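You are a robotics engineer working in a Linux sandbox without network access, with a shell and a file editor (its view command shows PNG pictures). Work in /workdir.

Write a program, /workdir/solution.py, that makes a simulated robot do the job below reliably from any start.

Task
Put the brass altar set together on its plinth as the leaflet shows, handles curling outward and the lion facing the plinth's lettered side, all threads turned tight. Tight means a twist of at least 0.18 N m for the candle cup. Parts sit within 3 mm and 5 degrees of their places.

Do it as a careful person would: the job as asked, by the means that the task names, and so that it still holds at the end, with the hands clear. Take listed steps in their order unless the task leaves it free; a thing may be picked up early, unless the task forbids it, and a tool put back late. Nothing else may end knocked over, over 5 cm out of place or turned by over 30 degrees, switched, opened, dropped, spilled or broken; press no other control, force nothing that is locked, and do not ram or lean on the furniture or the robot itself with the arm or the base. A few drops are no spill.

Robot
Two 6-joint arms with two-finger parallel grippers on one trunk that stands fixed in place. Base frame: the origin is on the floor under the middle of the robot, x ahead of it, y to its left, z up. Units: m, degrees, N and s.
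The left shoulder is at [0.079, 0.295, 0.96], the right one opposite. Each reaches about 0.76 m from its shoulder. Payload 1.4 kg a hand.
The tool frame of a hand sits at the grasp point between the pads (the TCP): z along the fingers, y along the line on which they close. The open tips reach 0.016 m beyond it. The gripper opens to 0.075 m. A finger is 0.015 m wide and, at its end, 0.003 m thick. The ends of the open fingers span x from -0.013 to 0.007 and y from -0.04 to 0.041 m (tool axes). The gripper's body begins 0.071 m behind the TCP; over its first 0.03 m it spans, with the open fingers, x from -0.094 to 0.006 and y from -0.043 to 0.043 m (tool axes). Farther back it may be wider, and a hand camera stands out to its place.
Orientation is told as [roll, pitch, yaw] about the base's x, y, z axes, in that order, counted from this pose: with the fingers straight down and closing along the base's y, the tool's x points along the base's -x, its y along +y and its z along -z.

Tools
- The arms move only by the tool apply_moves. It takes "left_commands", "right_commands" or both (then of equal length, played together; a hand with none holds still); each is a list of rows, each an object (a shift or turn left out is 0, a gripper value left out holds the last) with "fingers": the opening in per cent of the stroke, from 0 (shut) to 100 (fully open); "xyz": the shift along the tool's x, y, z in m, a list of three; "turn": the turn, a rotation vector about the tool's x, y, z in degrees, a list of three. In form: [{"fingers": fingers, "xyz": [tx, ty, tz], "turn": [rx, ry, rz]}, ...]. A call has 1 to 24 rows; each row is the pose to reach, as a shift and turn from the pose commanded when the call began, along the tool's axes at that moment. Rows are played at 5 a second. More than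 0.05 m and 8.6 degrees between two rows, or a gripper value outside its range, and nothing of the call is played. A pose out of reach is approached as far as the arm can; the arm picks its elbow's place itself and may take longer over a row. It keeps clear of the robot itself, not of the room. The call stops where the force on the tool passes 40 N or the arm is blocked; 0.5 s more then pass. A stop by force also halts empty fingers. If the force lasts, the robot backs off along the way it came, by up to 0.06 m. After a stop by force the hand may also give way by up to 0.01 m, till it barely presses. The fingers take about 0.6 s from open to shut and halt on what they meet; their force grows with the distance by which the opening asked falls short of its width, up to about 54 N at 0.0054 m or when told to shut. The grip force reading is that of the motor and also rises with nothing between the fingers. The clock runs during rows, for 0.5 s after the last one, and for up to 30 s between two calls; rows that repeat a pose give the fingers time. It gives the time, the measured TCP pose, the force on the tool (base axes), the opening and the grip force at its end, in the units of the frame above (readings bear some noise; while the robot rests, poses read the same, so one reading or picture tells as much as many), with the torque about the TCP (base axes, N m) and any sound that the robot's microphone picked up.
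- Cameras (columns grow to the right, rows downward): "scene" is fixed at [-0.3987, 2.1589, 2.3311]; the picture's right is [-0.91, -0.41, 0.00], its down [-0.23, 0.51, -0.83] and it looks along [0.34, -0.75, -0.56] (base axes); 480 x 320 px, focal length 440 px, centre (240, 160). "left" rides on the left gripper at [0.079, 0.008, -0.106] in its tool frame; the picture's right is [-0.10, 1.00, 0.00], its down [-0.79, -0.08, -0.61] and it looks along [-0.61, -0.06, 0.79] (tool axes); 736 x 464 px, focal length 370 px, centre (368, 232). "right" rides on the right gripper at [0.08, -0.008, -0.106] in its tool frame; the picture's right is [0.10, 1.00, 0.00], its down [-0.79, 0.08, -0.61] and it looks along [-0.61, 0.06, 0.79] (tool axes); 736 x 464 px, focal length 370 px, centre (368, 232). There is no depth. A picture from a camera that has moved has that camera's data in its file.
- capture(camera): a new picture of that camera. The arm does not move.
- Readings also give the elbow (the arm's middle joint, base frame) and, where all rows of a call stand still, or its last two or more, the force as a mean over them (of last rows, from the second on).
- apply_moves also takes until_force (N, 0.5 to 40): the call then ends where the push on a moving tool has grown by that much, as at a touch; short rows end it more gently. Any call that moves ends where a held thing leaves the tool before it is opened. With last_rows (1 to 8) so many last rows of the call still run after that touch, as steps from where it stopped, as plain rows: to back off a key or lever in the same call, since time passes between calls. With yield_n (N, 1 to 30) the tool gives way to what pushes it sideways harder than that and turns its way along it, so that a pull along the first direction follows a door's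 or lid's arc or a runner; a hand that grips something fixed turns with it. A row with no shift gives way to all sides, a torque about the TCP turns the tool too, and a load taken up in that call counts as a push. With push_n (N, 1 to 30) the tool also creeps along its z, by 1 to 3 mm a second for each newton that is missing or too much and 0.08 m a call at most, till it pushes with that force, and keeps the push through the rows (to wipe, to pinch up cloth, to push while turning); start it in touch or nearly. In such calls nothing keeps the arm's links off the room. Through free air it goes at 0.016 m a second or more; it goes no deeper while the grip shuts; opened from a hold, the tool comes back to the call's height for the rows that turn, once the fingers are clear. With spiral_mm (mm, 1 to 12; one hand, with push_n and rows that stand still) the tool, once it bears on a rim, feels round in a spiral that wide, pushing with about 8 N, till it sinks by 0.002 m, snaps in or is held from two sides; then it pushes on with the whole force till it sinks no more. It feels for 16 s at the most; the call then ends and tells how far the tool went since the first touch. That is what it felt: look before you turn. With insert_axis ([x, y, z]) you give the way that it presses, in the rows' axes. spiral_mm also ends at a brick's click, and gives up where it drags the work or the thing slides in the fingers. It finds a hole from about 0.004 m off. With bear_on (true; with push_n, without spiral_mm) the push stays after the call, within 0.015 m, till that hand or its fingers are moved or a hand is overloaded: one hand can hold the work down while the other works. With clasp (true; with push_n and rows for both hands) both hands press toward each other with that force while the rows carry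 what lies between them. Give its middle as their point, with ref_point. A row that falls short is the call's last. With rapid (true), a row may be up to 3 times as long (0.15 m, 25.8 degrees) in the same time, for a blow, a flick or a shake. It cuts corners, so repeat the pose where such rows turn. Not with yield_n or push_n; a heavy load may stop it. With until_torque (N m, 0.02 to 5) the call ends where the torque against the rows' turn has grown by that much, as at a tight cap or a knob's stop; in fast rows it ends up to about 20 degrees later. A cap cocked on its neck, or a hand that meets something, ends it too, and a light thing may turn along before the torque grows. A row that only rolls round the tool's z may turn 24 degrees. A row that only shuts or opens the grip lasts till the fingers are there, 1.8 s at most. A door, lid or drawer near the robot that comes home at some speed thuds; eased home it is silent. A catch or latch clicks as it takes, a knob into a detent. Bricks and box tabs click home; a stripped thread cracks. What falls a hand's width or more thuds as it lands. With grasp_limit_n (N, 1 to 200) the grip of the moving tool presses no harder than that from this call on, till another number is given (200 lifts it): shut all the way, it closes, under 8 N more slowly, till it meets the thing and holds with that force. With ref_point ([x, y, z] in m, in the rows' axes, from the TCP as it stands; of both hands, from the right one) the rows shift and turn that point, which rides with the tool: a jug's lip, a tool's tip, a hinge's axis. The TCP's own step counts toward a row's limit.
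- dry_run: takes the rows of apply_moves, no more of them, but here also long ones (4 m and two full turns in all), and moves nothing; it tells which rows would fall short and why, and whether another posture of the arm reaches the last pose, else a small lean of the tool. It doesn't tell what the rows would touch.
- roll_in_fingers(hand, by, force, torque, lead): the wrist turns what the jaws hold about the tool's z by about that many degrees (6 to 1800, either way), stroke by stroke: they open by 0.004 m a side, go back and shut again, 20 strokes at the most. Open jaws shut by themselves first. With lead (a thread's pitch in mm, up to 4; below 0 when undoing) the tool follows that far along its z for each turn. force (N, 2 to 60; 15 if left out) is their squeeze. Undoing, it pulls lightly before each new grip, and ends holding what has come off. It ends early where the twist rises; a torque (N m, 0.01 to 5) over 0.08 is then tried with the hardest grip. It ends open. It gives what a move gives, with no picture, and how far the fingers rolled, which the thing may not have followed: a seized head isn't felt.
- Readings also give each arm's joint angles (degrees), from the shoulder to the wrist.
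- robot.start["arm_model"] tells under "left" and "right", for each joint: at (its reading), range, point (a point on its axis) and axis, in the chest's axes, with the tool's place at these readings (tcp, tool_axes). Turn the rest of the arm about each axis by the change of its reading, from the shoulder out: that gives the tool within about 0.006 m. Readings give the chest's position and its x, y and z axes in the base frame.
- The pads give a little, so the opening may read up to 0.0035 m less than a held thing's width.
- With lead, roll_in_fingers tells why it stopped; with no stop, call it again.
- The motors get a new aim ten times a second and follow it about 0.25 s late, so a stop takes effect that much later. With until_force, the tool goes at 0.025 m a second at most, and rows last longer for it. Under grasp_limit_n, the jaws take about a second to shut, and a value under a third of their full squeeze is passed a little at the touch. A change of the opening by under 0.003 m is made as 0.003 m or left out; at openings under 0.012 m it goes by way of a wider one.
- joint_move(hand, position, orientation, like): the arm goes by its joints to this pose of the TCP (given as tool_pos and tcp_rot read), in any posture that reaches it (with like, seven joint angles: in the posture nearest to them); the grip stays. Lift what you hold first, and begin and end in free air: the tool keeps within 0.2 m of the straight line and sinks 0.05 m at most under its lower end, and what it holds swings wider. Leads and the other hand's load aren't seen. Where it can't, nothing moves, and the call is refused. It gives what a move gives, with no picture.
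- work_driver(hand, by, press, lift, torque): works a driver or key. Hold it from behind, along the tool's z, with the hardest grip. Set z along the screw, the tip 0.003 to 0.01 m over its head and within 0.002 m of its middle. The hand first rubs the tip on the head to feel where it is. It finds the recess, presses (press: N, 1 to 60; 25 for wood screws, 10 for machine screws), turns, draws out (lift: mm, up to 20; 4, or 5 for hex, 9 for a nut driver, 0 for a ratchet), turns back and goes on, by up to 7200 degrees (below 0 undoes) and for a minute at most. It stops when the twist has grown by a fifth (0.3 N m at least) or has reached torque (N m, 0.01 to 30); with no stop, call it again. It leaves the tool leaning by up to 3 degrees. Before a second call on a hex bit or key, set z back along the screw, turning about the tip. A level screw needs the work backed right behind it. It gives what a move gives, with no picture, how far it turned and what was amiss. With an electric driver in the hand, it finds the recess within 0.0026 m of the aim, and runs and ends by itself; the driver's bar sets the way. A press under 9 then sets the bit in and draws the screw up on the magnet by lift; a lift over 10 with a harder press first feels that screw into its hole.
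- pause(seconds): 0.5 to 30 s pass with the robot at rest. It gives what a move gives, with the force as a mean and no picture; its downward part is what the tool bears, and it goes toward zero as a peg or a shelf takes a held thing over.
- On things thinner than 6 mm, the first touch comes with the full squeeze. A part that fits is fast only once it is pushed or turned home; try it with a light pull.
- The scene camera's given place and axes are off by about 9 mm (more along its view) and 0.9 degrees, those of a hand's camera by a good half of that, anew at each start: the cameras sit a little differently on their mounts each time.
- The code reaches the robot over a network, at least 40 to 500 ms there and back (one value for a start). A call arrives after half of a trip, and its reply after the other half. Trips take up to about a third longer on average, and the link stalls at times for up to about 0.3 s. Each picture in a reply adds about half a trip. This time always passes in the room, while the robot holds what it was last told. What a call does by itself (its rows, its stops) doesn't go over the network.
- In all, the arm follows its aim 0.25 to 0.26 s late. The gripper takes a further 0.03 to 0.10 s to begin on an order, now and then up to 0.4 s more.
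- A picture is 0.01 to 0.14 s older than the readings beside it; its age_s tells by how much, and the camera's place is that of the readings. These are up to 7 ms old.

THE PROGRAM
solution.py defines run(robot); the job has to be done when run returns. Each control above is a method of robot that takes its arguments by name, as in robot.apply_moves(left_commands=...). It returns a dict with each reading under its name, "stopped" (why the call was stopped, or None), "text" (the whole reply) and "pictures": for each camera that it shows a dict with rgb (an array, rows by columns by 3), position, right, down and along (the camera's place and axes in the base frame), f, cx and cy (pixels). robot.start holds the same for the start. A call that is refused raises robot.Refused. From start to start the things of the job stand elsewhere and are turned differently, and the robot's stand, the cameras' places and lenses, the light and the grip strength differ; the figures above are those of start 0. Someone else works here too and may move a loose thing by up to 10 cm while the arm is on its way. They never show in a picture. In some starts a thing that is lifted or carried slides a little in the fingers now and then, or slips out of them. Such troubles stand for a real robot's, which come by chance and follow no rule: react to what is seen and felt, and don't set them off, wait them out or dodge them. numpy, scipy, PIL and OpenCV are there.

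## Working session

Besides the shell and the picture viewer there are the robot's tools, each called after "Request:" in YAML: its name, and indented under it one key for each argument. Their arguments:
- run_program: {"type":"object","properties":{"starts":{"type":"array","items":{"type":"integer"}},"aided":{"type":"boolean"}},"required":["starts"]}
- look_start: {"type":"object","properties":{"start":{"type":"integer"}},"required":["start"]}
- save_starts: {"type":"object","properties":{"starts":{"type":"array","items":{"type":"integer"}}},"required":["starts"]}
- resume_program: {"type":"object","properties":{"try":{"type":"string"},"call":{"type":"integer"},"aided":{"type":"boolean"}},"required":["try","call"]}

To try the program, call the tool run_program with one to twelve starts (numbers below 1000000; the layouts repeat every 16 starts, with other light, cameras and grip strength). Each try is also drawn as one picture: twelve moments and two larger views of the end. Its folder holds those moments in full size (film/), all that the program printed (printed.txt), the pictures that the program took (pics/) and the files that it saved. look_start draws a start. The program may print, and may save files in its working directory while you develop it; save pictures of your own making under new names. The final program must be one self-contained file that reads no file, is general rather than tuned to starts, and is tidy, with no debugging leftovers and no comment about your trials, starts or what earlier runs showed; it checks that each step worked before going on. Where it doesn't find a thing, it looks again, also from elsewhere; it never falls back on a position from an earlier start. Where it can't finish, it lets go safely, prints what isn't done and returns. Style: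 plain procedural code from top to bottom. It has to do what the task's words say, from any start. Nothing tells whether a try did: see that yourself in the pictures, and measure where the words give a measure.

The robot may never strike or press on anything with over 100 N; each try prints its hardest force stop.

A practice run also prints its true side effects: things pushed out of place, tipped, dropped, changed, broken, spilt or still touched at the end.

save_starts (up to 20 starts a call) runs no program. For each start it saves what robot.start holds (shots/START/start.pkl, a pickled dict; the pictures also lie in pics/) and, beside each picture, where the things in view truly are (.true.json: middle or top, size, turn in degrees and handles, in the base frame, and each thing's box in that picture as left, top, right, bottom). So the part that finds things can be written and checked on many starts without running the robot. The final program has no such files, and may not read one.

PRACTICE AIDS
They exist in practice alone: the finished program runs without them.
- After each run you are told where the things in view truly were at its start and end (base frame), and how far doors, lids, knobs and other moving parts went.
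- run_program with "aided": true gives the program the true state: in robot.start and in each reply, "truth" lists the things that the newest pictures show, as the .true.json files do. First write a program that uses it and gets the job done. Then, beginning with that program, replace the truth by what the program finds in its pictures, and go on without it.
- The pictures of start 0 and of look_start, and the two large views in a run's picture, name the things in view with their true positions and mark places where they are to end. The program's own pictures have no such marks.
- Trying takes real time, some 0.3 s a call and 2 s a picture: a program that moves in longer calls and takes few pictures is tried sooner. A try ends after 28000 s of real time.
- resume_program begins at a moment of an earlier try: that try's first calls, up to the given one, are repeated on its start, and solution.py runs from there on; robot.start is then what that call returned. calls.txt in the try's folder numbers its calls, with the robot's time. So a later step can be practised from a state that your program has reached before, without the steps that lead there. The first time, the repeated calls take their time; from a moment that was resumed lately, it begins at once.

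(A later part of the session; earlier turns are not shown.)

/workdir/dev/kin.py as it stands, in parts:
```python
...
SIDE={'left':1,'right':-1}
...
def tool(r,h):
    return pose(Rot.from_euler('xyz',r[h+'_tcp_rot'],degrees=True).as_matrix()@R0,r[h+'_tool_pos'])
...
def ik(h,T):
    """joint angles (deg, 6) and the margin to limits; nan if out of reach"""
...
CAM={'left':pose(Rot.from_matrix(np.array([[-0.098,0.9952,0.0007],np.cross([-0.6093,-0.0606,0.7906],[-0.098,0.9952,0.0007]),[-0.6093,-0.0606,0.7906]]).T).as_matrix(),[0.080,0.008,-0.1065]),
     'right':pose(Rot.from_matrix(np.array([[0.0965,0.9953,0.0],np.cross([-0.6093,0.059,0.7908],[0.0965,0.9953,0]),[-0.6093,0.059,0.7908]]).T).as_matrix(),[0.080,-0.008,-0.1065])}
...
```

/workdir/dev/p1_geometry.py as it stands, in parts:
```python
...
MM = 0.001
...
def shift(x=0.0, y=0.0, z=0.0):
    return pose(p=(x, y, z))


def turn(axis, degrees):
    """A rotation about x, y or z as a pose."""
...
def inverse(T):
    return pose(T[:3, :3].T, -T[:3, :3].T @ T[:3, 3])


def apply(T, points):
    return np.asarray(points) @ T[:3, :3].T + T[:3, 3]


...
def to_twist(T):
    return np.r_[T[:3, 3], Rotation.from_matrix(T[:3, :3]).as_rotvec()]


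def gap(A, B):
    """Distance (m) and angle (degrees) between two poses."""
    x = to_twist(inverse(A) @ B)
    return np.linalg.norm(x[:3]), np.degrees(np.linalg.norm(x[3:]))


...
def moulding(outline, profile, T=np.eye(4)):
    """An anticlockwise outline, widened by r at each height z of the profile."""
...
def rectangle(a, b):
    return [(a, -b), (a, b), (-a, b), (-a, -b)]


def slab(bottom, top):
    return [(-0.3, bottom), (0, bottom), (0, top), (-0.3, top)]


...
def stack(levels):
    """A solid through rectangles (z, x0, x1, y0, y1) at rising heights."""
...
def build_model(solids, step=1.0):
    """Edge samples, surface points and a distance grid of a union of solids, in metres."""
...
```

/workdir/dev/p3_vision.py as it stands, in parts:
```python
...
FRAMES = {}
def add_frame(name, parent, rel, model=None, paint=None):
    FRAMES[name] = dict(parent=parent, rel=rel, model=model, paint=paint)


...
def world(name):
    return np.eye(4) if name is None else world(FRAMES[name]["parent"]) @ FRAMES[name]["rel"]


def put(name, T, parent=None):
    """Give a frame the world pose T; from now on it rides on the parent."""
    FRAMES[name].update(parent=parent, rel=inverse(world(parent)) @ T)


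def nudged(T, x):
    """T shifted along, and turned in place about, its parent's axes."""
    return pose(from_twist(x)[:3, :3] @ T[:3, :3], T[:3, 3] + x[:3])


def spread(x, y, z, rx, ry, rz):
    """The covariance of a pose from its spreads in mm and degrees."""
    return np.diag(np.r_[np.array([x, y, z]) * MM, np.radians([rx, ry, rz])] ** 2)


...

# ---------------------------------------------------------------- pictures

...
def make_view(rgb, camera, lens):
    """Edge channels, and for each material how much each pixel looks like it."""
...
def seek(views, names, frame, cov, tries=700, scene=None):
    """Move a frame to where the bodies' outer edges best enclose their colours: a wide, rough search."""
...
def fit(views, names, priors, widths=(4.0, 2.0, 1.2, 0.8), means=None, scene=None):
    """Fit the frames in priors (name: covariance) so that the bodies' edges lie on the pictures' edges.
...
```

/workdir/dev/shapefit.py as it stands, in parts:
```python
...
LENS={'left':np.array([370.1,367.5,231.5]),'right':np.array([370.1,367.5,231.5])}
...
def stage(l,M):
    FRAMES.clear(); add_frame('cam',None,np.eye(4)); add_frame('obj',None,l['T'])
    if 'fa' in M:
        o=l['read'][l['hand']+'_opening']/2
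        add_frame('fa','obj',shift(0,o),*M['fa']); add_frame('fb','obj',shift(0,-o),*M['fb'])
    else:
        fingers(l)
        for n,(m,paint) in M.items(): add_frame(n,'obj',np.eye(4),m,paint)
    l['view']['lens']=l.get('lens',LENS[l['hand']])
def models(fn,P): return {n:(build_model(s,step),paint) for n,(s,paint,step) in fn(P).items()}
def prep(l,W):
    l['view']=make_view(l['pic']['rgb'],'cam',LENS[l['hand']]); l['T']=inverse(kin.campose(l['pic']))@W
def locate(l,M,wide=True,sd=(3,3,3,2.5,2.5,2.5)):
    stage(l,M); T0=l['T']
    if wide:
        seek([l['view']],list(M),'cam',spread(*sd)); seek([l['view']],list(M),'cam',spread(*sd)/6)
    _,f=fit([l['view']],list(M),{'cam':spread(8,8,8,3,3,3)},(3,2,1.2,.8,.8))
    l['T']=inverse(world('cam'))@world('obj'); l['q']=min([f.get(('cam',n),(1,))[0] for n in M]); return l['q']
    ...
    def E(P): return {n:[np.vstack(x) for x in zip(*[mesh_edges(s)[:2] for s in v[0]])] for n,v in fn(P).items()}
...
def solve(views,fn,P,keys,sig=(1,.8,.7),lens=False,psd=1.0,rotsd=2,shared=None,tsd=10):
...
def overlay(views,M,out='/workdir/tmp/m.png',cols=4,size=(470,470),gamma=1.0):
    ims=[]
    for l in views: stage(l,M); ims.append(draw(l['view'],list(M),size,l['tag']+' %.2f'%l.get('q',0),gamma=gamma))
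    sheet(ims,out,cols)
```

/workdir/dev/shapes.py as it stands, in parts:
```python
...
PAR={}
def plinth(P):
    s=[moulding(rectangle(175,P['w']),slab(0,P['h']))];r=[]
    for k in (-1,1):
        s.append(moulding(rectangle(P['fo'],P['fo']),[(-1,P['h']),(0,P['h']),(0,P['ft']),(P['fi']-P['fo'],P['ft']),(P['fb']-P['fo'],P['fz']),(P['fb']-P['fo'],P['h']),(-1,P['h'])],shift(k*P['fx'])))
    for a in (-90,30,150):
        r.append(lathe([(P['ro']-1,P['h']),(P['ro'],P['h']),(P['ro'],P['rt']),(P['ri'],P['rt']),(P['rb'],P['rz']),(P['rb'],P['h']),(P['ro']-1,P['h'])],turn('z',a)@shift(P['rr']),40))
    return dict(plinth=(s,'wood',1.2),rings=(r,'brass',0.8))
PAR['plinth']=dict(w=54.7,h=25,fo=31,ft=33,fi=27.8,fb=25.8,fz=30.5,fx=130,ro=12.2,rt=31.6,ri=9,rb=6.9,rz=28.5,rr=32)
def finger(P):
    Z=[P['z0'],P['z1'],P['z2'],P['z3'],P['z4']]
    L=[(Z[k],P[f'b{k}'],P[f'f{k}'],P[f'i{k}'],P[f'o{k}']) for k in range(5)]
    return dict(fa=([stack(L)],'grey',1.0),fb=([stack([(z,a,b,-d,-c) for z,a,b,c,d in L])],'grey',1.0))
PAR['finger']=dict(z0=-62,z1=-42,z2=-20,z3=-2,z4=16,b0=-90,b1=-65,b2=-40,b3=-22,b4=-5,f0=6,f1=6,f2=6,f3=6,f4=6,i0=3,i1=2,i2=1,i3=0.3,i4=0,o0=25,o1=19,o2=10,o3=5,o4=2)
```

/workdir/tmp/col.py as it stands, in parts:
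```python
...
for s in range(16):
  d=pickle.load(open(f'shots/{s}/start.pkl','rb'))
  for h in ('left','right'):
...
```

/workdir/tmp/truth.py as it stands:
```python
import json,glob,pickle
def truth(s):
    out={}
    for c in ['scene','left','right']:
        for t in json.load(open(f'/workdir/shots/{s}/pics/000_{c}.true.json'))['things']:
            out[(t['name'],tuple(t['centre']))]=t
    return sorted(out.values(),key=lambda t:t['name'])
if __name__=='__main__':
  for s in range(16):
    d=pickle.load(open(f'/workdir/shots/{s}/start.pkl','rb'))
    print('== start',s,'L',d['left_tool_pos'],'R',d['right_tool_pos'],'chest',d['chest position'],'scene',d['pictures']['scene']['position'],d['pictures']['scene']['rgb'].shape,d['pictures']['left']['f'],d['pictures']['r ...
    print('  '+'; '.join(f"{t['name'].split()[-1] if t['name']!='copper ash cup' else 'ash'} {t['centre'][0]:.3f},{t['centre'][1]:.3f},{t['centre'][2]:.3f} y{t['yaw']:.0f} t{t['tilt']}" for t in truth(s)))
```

View /workdir/tmp/m.png

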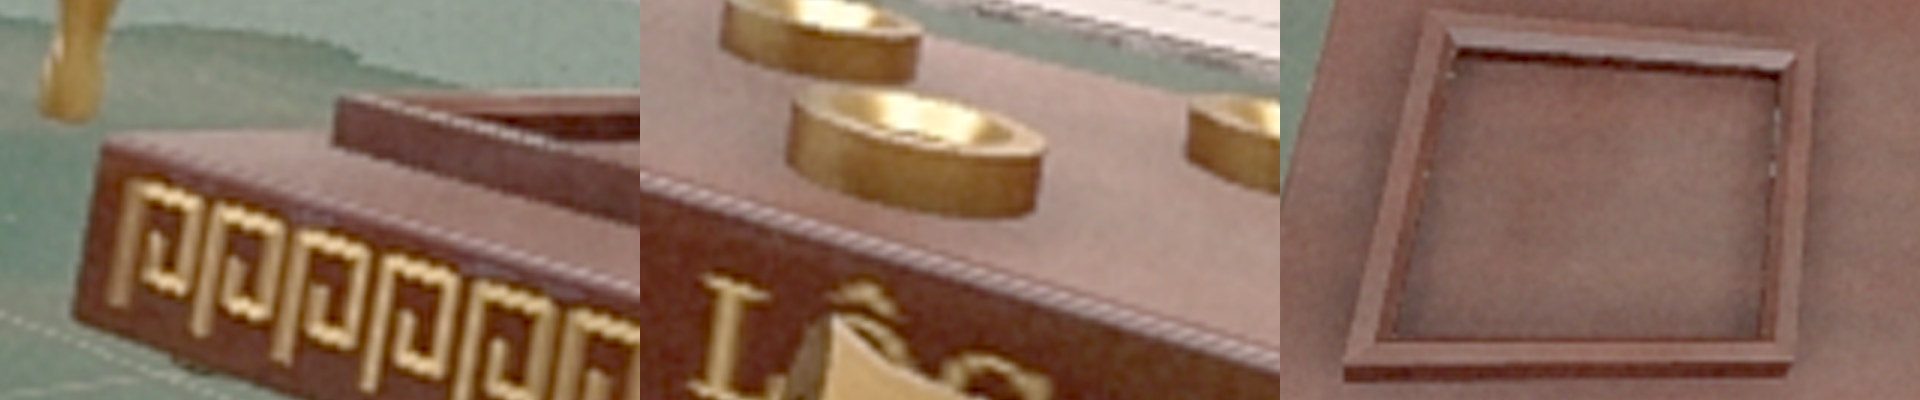

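```bash
cd /workdir; python3 - <<'E'
s=open('/workdir/dev/shapes.py').read()
s=s.replace("s=[moulding(rectangle(175,P['w']),slab(0,P['h']))]","s=[moulding(rectangle(175,P['w']),[(-3,0),(0,0),(0,P['h']-P['c']),(-P['c'],P['h']),(-3,P['h'])])]")
s=s.replace("dict(w=54.7,h=25,fo=31,ft=33,fi=27.8,fb=25.8,fz=30.5,fx=130,ro=12.2,rt=31.6,ri=9,rb=6.9,rz=28.5,rr=32)","dict(w=55,c=1,h=25,fo=31,ft=32,fi=27.8,fb=25.8,fz=30,fx=130,ro=12,rt=31,ri=9,rb=6.9,rz=28.5,rr=32)")
open('/workdir/dev/shapes.py','w').write(s)
E
cat > tmp/f1.py <<'E'
import sys; sys.path.insert(0,'/workdir/dev')
from shapefit import *
log=[l for l in pickle.load(open('runs/005_start4/log.pkl','rb')) if l['tag'].startswith('cal')]
fn,P=shapes.plinth,shapes.PAR['plinth']; M=models(fn,P)
W=shift(0.513,0.109,0.74)@turn('z',-89)
V=log
for l in V: prep(l,W); locate(l,M)
V=[l for l in V if l['q']>0.5]
P,M=solve(V,fn,P,[k for k in P if k not in('w',)],sig=(1,1,.8,.8,.7,.7,.7,.6,.6))
for l in log: locate(l,M,False)
for l in log: del l['view']
pickle.dump((log,P,LENS),open('tmp/cal4.pkl','wb'))
E
python3 tmp/f1.py
cat > tmp/kinfit.py <<'E'
import sys; sys.path.insert(0,'/workdir/dev')
from shapefit import *
from scipy.optimize import least_squares
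log,P,_=pickle.load(open('tmp/cal4.pkl','rb'))
def chain(h,q):
    s=kin.SIDE[h]
    A=shift(0.06,0.3*s,0.96)@turn('z',-s*q[0]); B=A@shift(0.02)@turn('y',q[1]); C=B@shift(0,0,0.264)@turn('y',q[2]-90)
    D=C@shift(0.245,0,0.06)@turn('y',q[3]); E=D@shift(0.074)@turn('z',s*(q[4]-90)); F=E@turn('x',-s*q[5])
    return [A,B,C,D,E,F,F@shift(0.1663,0,-0.044)@turn('y',90)]
def grav(h,q):
    s=kin.SIDE[h]; F=chain(h,q); ax=[-s*F[0][:3,2],F[1][:3,1],F[2][:3,1],F[3][:3,1],s*F[4][:3,2],-s*F[5][:3,0]]
    ms=[(1,1.0,apply(F[1],[0,0,0.15])),(2,0.9,apply(F[2],[0.13,0,0.055])),(3,0.45,apply(F[3],[0.06,0,0.03])),(4,0.4,apply(F[4],[0.01,0,0])),(5,0.5,apply(F[5],[0.07,0,-0.005]))]
    return np.array([sum(np.cross(p-F[j][:3,3],[0,0,-9.81*m])@ax[j] for k,m,p in ms if k>=j) for j in range(6)])
for h in ('left','right'):
    V=[l for l in log if l['hand']==h]
    for i,l in enumerate(V):
        l['qq']=kin.ik(h,kin.tool(l['read'],h)); l['g']=grav(h,l['qq'])
    print(gap(chain(h,V[0]['qq'])[-1],kin.tool(V[0]['read'],h)))
    for mode in (0,1,2):
        def res(x,raw=False):
            W=nudged(shift(0.513,0.109,0.74)@turn('z',-89),np.r_[x[12:15]*MM,0,0,0]); cam=nudged(kin.CAM[h],np.r_[x[6:9]*MM,np.radians(x[9:12])]); r=[]
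            for l in V:
                q=l['qq']+x[:6]+(mode>0)*x[15:21]*l['g']+(mode>1)*x[21:27]*np.tanh(l['g']/0.02)
                e=to_twist(inverse(chain(h,q)[-1])@W@inverse(l['T'])@inverse(cam)); r.append(np.r_[e[:3]*1000,np.degrees(e[3:])*3])
            if raw: return np.array(r)/[1,1,1,3,3,3]
            return np.r_[np.ravel(r),x/np.r_[[5]*6,[6]*3,[1]*3,.5,.5,3,[2]*6,[1]*6]]
        x=least_squares(res,np.zeros(27),loss='soft_l1',f_scale=1.5).x
        print(h,mode,'off',x[:6],'cam',x[6:12],'pl',x[12:15],'\n   comp',x[15:21],'play',x[21:27],'\n   med|res|*1.48',np.median(np.abs(res(x,True)),0)*1.48,'max',np.abs(res(x,True)).max(0))
E
python3 tmp/kinfit.py
```

```text
dict(w=55.00,c=0.04,h=23.82,fo=31.24,ft=30.44,fi=28.00,fb=26.05,fz=28.11,fx=131.37,ro=12.21,rt=29.62,ri=9.03,rb=6.93,rz=26.65,rr=32.43)
loose: []
rms 0.330 q 0.55 
(np.float64(3.885780586188048e-16), np.float64(1.0923707738645299e-14))
left 0 off [ 0.09 -0.56  0.35 -0.42  0.67  0.49] cam [12.15 -0.02 -9.19 -0.1   0.21 -0.03] pl [2.25 1.57 6.06] 
   comp [0. 0. 0. 0. 0. 0.] play [0. 0. 0. 0. 0. 0.] 
   med|res|*1.48 [1.32 1.12 1.28 0.52 0.4  0.35] max [ 7.27 11.29 11.76  3.49  1.46  0.57]
left 1 off [ 0.07 -1.74  0.69 -0.12  0.63  0.5 ] cam [ 12.    -0.   -10.59  -0.11   0.24  -0.01] pl [0.86 2.18 9.66] 
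   comp [ 0.    0.09 -0.07  0.19 -0.78  0.33] play [0. 0. 0. 0. 0. 0.] 
   med|res|*1.48 [1.71 1.32 1.14 0.4  0.39 0.35] max [ 6.71 11.05 11.39  3.57  1.44  0.59]
left 2 off [ 0.07 -1.62  0.65 -0.1   0.63  0.5 ] cam [ 12.03   0.01 -10.61  -0.11   0.24  -0.  ] pl [0.84 2.14 9.5 ] 
   comp [ 0.    0.09 -0.06  0.15 -0.6  -0.01] play [ 0.   -0.06  0.03 -0.   -0.04  0.09] 
   med|res|*1.48 [1.72 1.28 1.13 0.39 0.39 0.36] max [ 6.69 11.05 11.39  3.57  1.47  0.58]
(np.float64(1.2412670766236366e-16), np.float64(1.7727512167768892e-14))
right 0 off [-0.55  1.14 -1.26  2.07 -0.51 -2.61] cam [-5.62  2.57  2.18  0.1  -0.24 -0.19] pl [-0.28  0.04  3.48] 
   comp [0. 0. 0. 0. 0. 0.] play [0. 0. 0. 0. 0. 0.] 
   med|res|*1.48 [1.51 2.31 2.2  0.39 0.58 0.21] max [6.68 8.11 6.99 2.09 1.03 0.47]
right 1 off [-0.56  1.48 -1.44  1.81 -0.55 -2.57] cam [-5.56  2.52  3.57  0.13 -0.26 -0.25] pl [-0.17  0.13  1.59] 
   comp [-0.   -0.04  0.08  0.16  2.01  0.71] play [0. 0. 0. 0. 0. 0.] 
   med|res|*1.48 [1.3  2.2  2.43 0.46 0.57 0.21] max [7.18 7.56 6.56 1.91 0.8  0.47]
right 2 off [-0.57  1.27 -1.26  1.66 -0.61 -2.61] cam [-5.57  2.57  4.46  0.13 -0.3  -0.25] pl [-0.2   0.11  0.97] 
   comp [-0.   -0.03  0.08  0.25 -0.72 -0.01] play [ 0.    0.05 -0.05  0.06  0.37  0.24] 
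   med|res|*1.48 [1.22 1.9  2.35 0.43 0.43 0.17] max [6.5  6.97 6.39 2.03 0.89 0.39]
```

```bash
cd /workdir; python3 - <<'E'
s=open('/workdir/dev/shapes.py').read()
s=s.replace("s=[moulding(rectangle(175,P['w']),[(-3,0),(0,0),(0,P['h']-P['c']),(-P['c'],P['h']),(-3,P['h'])])]","A=np.radians(np.arange(0,91,18));s=[moulding(rectangle(P['l'],P['w']),[(-5,P['b']),(0,P['b'])]+[(P['c']*(np.cos(a)-1),P['h']-P['c']*(1-np.sin(a))) for a in A]+[(-5,P['h'])])]")
s=s.replace("dict(w=55,c=1,h=25,fo=31,ft=32,fi=27.8,fb=25.8,fz=30,fx=130,ro=12,rt=31,ri=9,rb=6.9,rz=28.5,rr=32)","dict(l=175,w=55,c=1.5,b=2,h=27,fo=30.9,ft=33.6,fi=27.8,fb=25.8,fz=31.4,fx=130,ro=12,rt=32.8,ri=9,rb=6.9,rz=29.9,rr=32)")
open('/workdir/dev/shapes.py','w').write(s)
E
sed -i "s/if k not in('w',)/if k not in('fx','h')/" tmp/f1.py; python3 tmp/f1.py; sed -i 's/for mode in (0,1,2)/for mode in (0,2)/' tmp/kinfit.py; cat >> tmp/kinfit.py <<'E'
    for l,r in zip(V,res(x,True)):
        if np.linalg.norm(r[:3])>4: print(l['tag'],round(l['q'],2),r,l['qq'].round())
E
python3 tmp/kinfit.py
```

```text
dict(l=174.77,w=54.81,c=2.07,b=3.96,h=27.00,fo=30.83,ft=33.60,fi=27.62,fb=25.71,fz=31.29,fx=130.00,ro=12.08,rt=32.71,ri=8.93,rb=6.82,rz=29.76,rr=32.01)
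loose: []
rms 0.315 q 0.58 
(np.float64(3.885780586188048e-16), np.float64(1.0923707738645299e-14))
left 0 off [ 0.03 -0.02  0.12 -0.35  0.45  0.55] cam [10.93 -0.32 -7.17 -0.14  0.23 -0.07] pl [1.09 1.14 0.3 ] 
   comp [0. 0. 0. 0. 0. 0.] play [0. 0. 0. 0. 0. 0.] 
   med|res|*1.48 [0.92 0.71 0.99 0.26 0.32 0.25] max [ 3.14 14.4  15.22  4.07  2.64  0.81]
left 2 off [-0.01 -0.92  0.38 -0.14  0.42  0.51] cam [10.77 -0.34 -8.09 -0.13  0.24 -0.09] pl [0.33 1.74 3.02] 
   comp [-0.    0.07 -0.05  0.12 -0.5   0.01] play [ 0.   -0.04  0.02 -0.01  0.01 -0.17] 
   med|res|*1.48 [0.93 0.86 0.9  0.18 0.33 0.3 ] max [ 3.13 14.31 14.42  4.17  2.57  0.67]
cal_4 0.77 [  0.35  13.24 -12.33   4.12   1.01   0.21] [ 48.  26.  91.  47. 111. -60.]
cal_11 0.87 [-2.1   3.65 -3.83  1.4   1.23  0.15] [ 32.  26.  94.  32. 102. -53.]
cal_15 0.67 [ -2.   -14.31 -14.42  -4.17   2.57  -0.66] [ 20.  10. 118.  18.  94. 103.]
cal_21 0.77 [ -2.95   6.44 -10.15   2.76   2.16  -0.15] [ 32.  40.  67.  62.  98. -36.]
(np.float64(1.2412670766236366e-16), np.float64(1.7727512167768892e-14))
right 0 off [-0.75  1.73 -1.39  1.88 -0.98 -2.37] cam [-8.26  2.54  2.48  0.28  0.14 -0.46] pl [-0.98  0.03 -2.48] 
   comp [0. 0. 0. 0. 0. 0.] play [0. 0. 0. 0. 0. 0.] 
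   med|res|*1.48 [1.08 1.   1.25 0.21 0.48 0.25] max [ 3.34  4.97 19.06  4.13  4.08  1.26]
right 2 off [-0.78  1.79 -1.87  1.42 -1.08 -2.38] cam [-8.2   2.63  4.39  0.28  0.15 -0.47] pl [-0.7   0.14 -4.54] 
   comp [ 0.   -0.02  0.15  0.39 -0.88 -0.04] play [ 0.    0.07 -0.07  0.06  0.32 -0.11] 
   med|res|*1.48 [1.11 0.92 1.26 0.22 0.39 0.27] max [ 4.05  4.7  18.5   4.18  3.67  1.32]
cal_2 0.74 [-0.26 -1.65 -6.8  -0.97  0.25  0.34] [ 40.  23. 115. -10.  82. -54.]
cal_3 0.65 [ 0.74  1.15 -5.23  0.83  0.27  0.34] [38. 45. 83. 12. 94. 53.]
cal_5 0.53 [ -4.05   4.7  -18.5    4.18   3.67  -1.32] [ 40.  52.  59.  60.  99. 112.]
cal_9 0.59 [-1.52  3.76 -0.69  1.46  0.55  1.1 ] [27. 63. 29. 60. 56. 61.]
cal_14 0.85 [ 0.03 -0.66 -6.   -0.09  0.6   0.57] [ 38.  19. 103.  15.  82. -50.]
```

```bash
cd /workdir
python3 - <<'E'
s=open('/workdir/dev/shapes.py').read()
s=s.replace("dict(l=175,w=55,c=1.5,b=2,h=27,fo=30.9,ft=33.6,fi=27.8,fb=25.8,fz=31.4,fx=130,ro=12,rt=32.8,ri=9,rb=6.9,rz=29.9,rr=32)","dict(l=174.77,w=54.81,c=2.07,b=3.96,h=27.00,fo=30.83,ft=33.60,fi=27.62,fb=25.71,fz=31.29,fx=130.00,ro=12.08,rt=32.71,ri=8.93,rb=6.82,rz=29.76,rr=32.01)")
open('/workdir/dev/shapes.py','w').write(s)
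E
cat > tmp/f2.py <<'E'
import sys; sys.path.insert(0,'/workdir/dev')
from shapefit import *
log=[l for l in pickle.load(open('runs/005_start4/log.pkl','rb')) if l['tag'].startswith('fing')]
for s in range(16):
    d=pickle.load(open(f'shots/{s}/start.pkl','rb'))
    for h in ('left','right'): log.append(dict(tag=f'{s}{h}',hand=h,pic=d['pictures'][h],read=d))
fn,P=shapes.finger,shapes.PAR['finger']; P.update(f0=6.5,f1=6.5,f2=6.5,f3=6.5,f4=6.5,z0=-58); M=models(fn,P)
def loc(l,wide):
    stage(l,M)
    add_frame('obj',None,np.eye(4)); put('cam',inverse(l['T']))
    if wide: seek([l['view']],list(M),'cam',spread(5,4,5,.4,.4,.4))
    _,f=fit([l['view']],list(M),{'cam':spread(6,5,6,.4,.4,.4)},(3,2,1.2,.8,.8),means={'cam':kin.CAM[l['hand']]})
    l['T']=inverse(world('cam')); l['q']=min(f['cam',n][0] for n in M)
for l in log:
    l['view']=make_view(l['pic']['rgb'],'cam',LENS['left']); l['T']=inverse(kin.CAM[l['hand']]); loc(l,True)
keys=[k for k in P if k not in('z0','z4','f3','f2','f1','f0')]
for rep in range(4):
    for l in log[1:5]: l['T']=log[0]['T'].copy()
    P,M=solve(log,fn,P,keys,sig=(3,2,1.5,1) if rep<2 else (1,.8,.7),shared=lambda l:'f' if l['tag'].startswith('fing') else l['tag'],psd=2,rotsd=0.1)
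    for l in log[5:]: loc(l,rep<2)
X=np.array([np.r_[(inverse(l['T'])-kin.CAM[l['hand']])[:3,3]*1000,np.degrees(to_twist(inverse(l['T'])@inverse(kin.CAM[l['hand']]))[3:])] for l in log])
print(X[0],X[5+8],X[5+9]); print('mean',X[5:].mean(0),'sd',X[5:].std(0)); print(np.array([l['q'] for l in log]))
overlay([log[0],log[2],log[4],log[8],log[11],log[26]],M,cols=3,size=(630,330),gamma=0.6)
E
python3 tmp/f2.py | tail -9
```

```text
loose: ['z3', 'b0', 'b3']
rms 0.401 q 0.50 
dict(z0=-58.00,z1=-45.74,z2=-7.64,z3=2.55,z4=16.00,b0=-90.00,b1=-68.99,b2=-32.49,b3=-22.80,b4=-3.22,f0=6.50,f1=6.50,f2=6.50,f3=6.50,f4=7.77,i0=3.49,i1=3.90,i2=1.16,i3=0.33,i4=-1.45,o0=22.87,o1=22.43,o2=6.59,o3=4.71,o4=1.27)
loose: ['z3', 'b0', 'b3']
rms 0.395 q 0.50 
[ 9.5  -2.14  0.14  0.1   0.12 -1.09] [ 9.8  -1.27  0.03  0.09  0.07 -0.71] [-7.99  2.27 10.16 -0.04 -0.15 -0.12]
mean [-0.99  0.55  5.88 -0.06 -0.12 -0.17] sd [4.67 2.84 5.36 0.35 0.27 0.39]
[0.51 0.47 0.34 0.28 0.27 0.45 0.59 0.33 0.64 0.53 0.73 0.65 0.68 0.67 0.63 0.68 0.46 0.65 0.68 0.58 0.72 0.73 0.69 0.52 0.59 0.65 0.57 0.54 0.78 0.68 0.59
 0.65 0.53 0.6  0.65 0.67 0.7 ]
```

View /workdir/tmp/m.png

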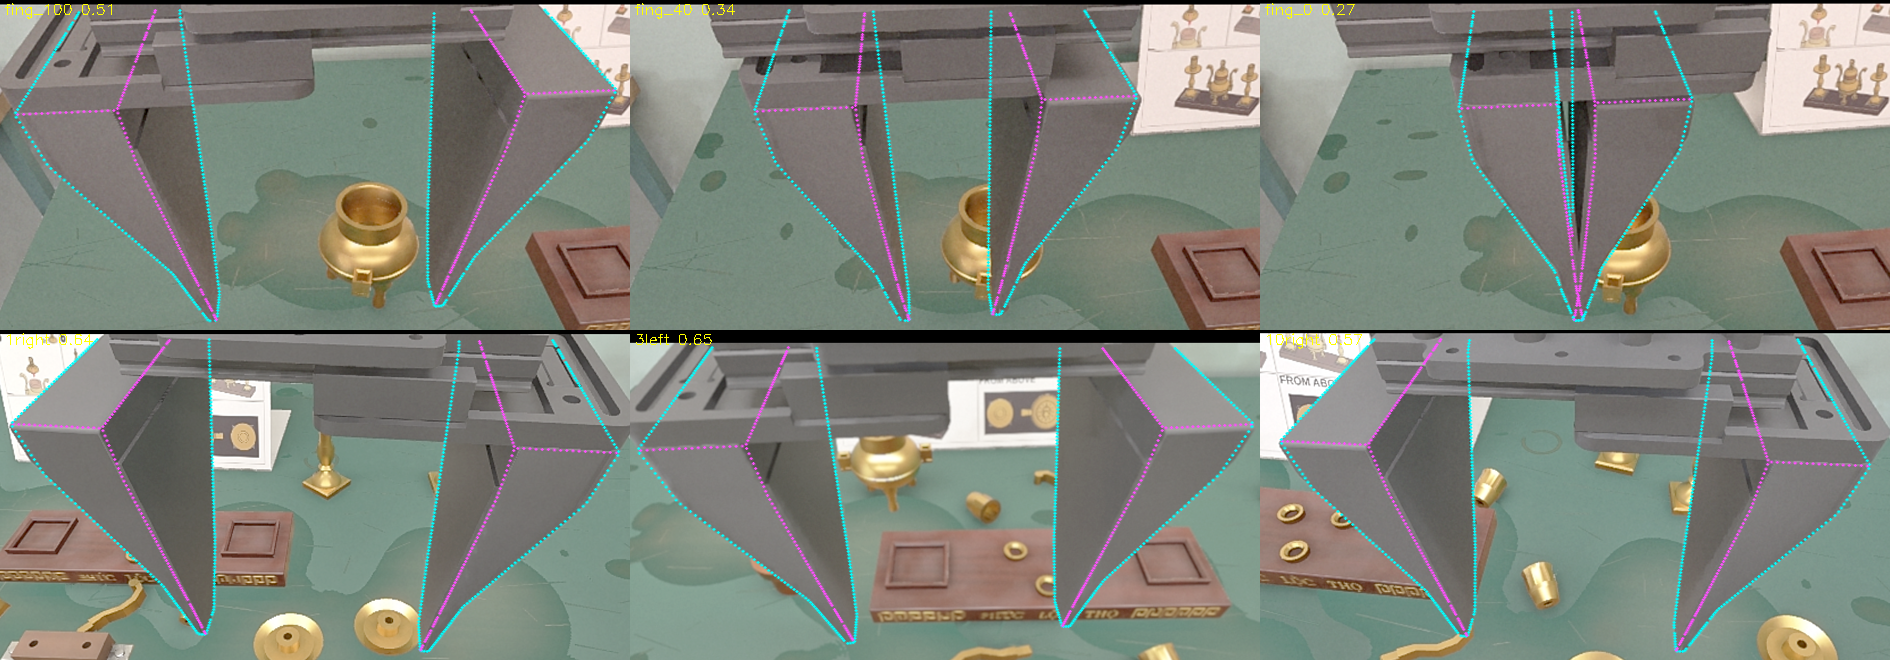

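```bash
cd /workdir; python3 - <<'E'
s=open('/workdir/dev/shapes.py').read()
i=s.index('def finger(P)')
s=s[:i]+'''def finger(P):
    Z=[-64,-48,-32,-16,-6,2,P['zt']]
    def L(side): return [(z,P[f'b{k}'],P['f']+P['fs']*z/50,P[f'i{k}'],P[f'{side}{k}'] if k<3 else P[f'o{k}']) for k,z in enumerate(Z)]
    return dict(fa=([stack(L('o'))],'grey',1.0),fb=([stack([(z,a,b,-d,-c) for z,a,b,c,d in L('p')])],'grey',1.0))
PAR['finger']=dict(zt=10,f=6,fs=0,**{f'b{k}':v for k,v in enumerate([-90,-66,-46,-31,-21,-13,-4])},**{f'i{k}':v for k,v in enumerate([4,3.5,2.5,1.3,0.6,0,0])},
   **{f'o{k}':v for k,v in enumerate([23,21,14,7.5,4.7,3.2,2])},**{f'p{k}':v for k,v in enumerate([23,19,13])})
BODY=[stack([(-90,-94,6,-45,45),(-57,-94,6,-45,45)])]
'''
open('/workdir/dev/shapes.py','w').write(s)
s=open('/workdir/dev/shapefit.py').read()
s=s.replace("add_frame('fb','obj',shift(0,-o),*M['fb'])","add_frame('fb','obj',shift(0,-o),*M['fb']); add_frame('body','obj',np.eye(4),BODY,'grey')").replace("FM={}","FM={}; BODY=build_model([stack([(-90,-94,12,-70,70),(-60,-94,12,-70,70)])],2)")
open('/workdir/dev/shapefit.py','w').write(s)
s=open('/workdir/tmp/f2.py').read()
s=s.replace(" P.update(f0=6.5,f1=6.5,f2=6.5,f3=6.5,f4=6.5,z0=-58);","").replace("keys=[k for k in P if k not in('z0','z4','f3','f2','f1','f0')]","keys=[k for k in P if k not in('f','zt','b0')]")
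s=s.replace("for l in log:\n    l['view']","log=log[:5]*1+log[5:]\nfor l in log:\n    l['view']").replace("range(4)","range(5)")
open('/workdir/tmp/f2.py','w').write(s)
E
python3 tmp/f2.py | tail -8
```

```text
rms 0.260 q 0.63 
dict(zt=10.00,f=6.00,fs=-0.37,b0=-90.00,b1=-66.00,b2=-48.28,b3=-33.61,b4=-19.30,b5=-13.16,b6=-4.89,i0=4.73,i1=3.78,i2=2.86,i3=1.84,i4=-0.03,i5=0.05,i6=-0.13,o0=26.34,o1=20.15,o2=13.50,o3=7.10,o4=5.45,o5=4.04,o6=2.64,p0=26.37,p1=20.24,p2=13.60)
loose: ['b1', 'b2']
rms 0.260 q 0.63 
[ 10.47  -1.59 -10.82  -0.16   0.25  -0.67] [ 10.62  -1.1  -10.57  -0.08   0.14  -0.52] [-7.62  1.9   0.01  0.05 -0.05 -0.35]
mean [-0.36  0.5  -4.47 -0.1  -0.07 -0.17] sd [4.73 3.06 5.45 0.3  0.26 0.29]
[0.66 0.61 0.54 0.58 0.14 0.68 0.95 0.51 0.94 0.87 0.96 0.99 0.85 0.96 0.93 0.9  0.76 0.8  0.94 0.73 0.98 0.99 0.93 0.88 0.87 0.98 0.84 0.89 0.82 1.   0.91
 0.93 0.64 0.78 0.98 0.86 0.95]
```

View /workdir/tmp/m.png

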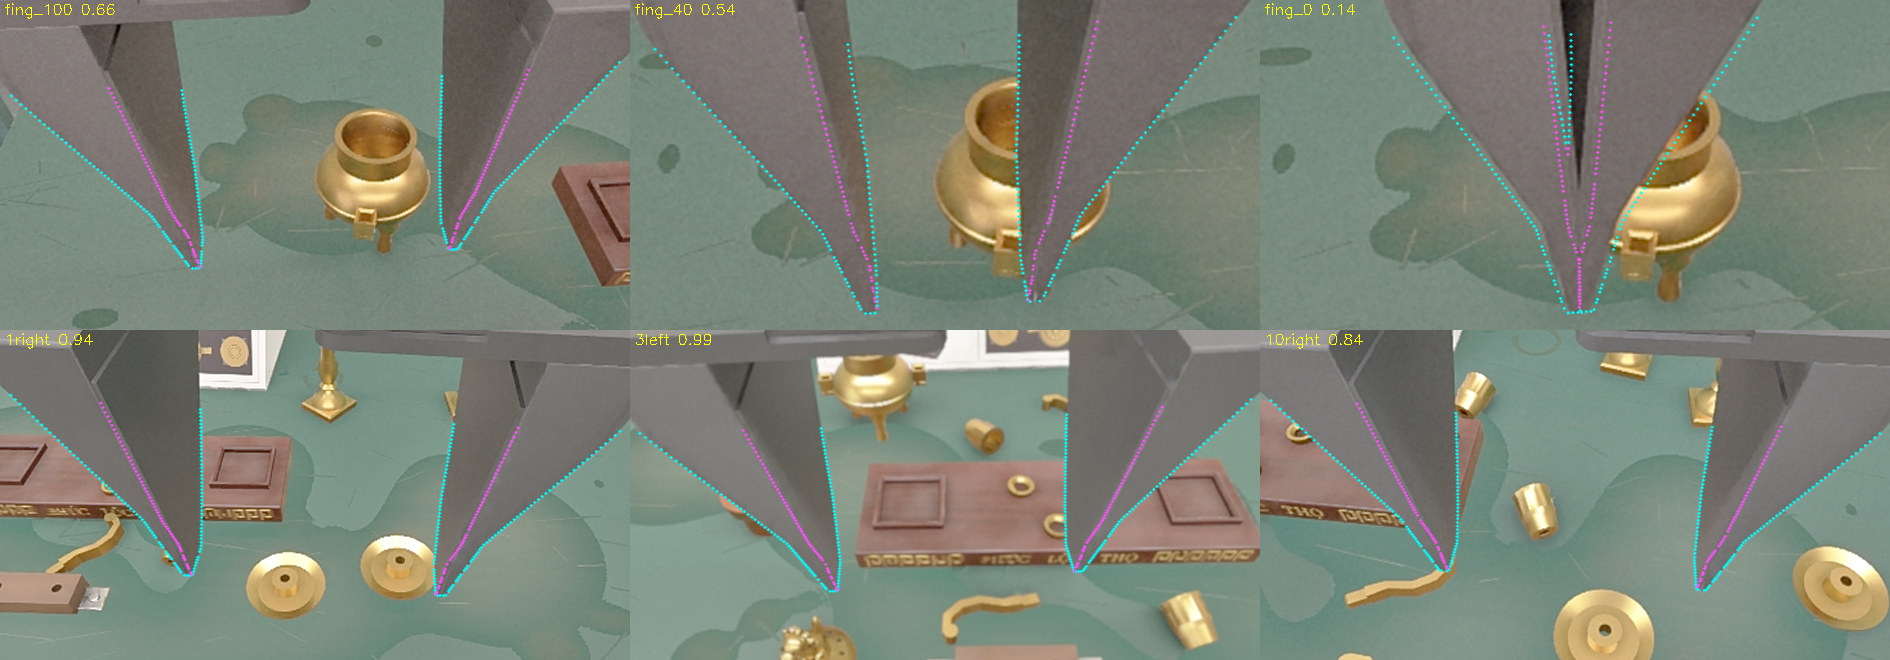

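```bash
cd /workdir && ls -la . dev tmp runs
```

```text
.:
total 40
drwxr-xr-x  8 agent agent 4096 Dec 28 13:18 .
drwxr-xr-x 22 root  root  4096 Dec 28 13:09 ..
drwxr-xr-x  3 agent agent 4096 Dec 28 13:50 dev
drwxr-xr-x  2 agent agent 4096 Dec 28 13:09 pics
drwxr-xr-x  6 agent agent 4096 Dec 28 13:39 runs
drwxr-xr-x 18 agent agent 4096 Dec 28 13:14 shots
-rw-r--r--  1 agent agent 1699 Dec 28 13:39 solution.py
drwxr-xr-x  3 agent agent 4096 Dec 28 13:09 start0
drwxr-xr-x  3 agent agent 4096 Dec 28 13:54 tmp

dev:
total 56
drwxr-xr-x 3 agent agent  4096 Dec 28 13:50 .
drwxr-xr-x 8 agent agent  4096 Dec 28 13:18 ..
drwxr-xr-x 2 agent agent  4096 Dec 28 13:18 __pycache__
-rw-r--r-- 1 agent agent  2851 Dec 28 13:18 explore.py
-rw-r--r-- 1 agent agent  3018 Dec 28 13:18 kin.py
-rw-r--r-- 1 agent agent  8611 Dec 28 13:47 p1_geometry.py
-rw-r--r-- 1 agent agent 10673 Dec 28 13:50 p3_vision.py
-rw-r--r-- 1 agent agent  5812 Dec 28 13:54 shapefit.py
-rw-r--r-- 1 agent agent  1741 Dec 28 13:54 shapes.py

runs:
total 24
drwxr-xr-x 6 agent agent 4096 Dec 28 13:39 .
drwxr-xr-x 8 agent agent 4096 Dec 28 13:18 ..
drwxr-xr-x 3 agent agent 4096 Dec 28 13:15 002_start1
drwxr-xr-x 4 agent agent 4096 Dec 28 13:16 003_start10
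drwxr-xr-x 4 agent agent 4096 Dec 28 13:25 004_start4
drwxr-xr-x 4 agent agent 4096 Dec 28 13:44 005_start4

tmp:
total 113780
drwxr-xr-x 3 agent agent     4096 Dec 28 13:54 .
drwxr-xr-x 8 agent agent     4096 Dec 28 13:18 ..
drwxr-xr-x 2 agent agent     4096 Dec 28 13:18 __pycache__
-rw-r--r-- 1 agent agent 51308531 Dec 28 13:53 cal4.pkl
-rw-r--r-- 1 agent agent 51316131 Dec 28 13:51 cal4b.pkl
-rw-r--r-- 1 agent agent     1228 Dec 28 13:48 col.py
-rw-r--r-- 1 agent agent      630 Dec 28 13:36 crops.py
-rw-r--r-- 1 agent agent      532 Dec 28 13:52 f1.py
-rw-r--r-- 1 agent agent     1543 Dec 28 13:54 f2.py
-rw-r--r-- 1 agent agent     1612 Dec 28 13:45 h.py
-rw-r--r-- 1 agent agent     2106 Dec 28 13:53 kinfit.py
-rw-r--r-- 1 agent agent  3145501 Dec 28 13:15 lefts.png
-rw-r--r-- 1 agent agent  1530134 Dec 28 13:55 m.png
-rw-r--r-- 1 agent agent  1802061 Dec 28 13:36 m1.png
-rw-r--r-- 1 agent agent  1999681 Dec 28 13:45 m2.png
-rw-r--r-- 1 agent agent  1542860 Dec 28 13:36 m3.png
-rw-r--r-- 1 agent agent      691 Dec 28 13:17 mont.py
-rw-r--r-- 1 agent agent  3801655 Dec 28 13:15 scenes.png
-rw-r--r-- 1 agent agent      852 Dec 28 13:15 truth.py
-rw-r--r-- 1 agent agent      520 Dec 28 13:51 z.py
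```

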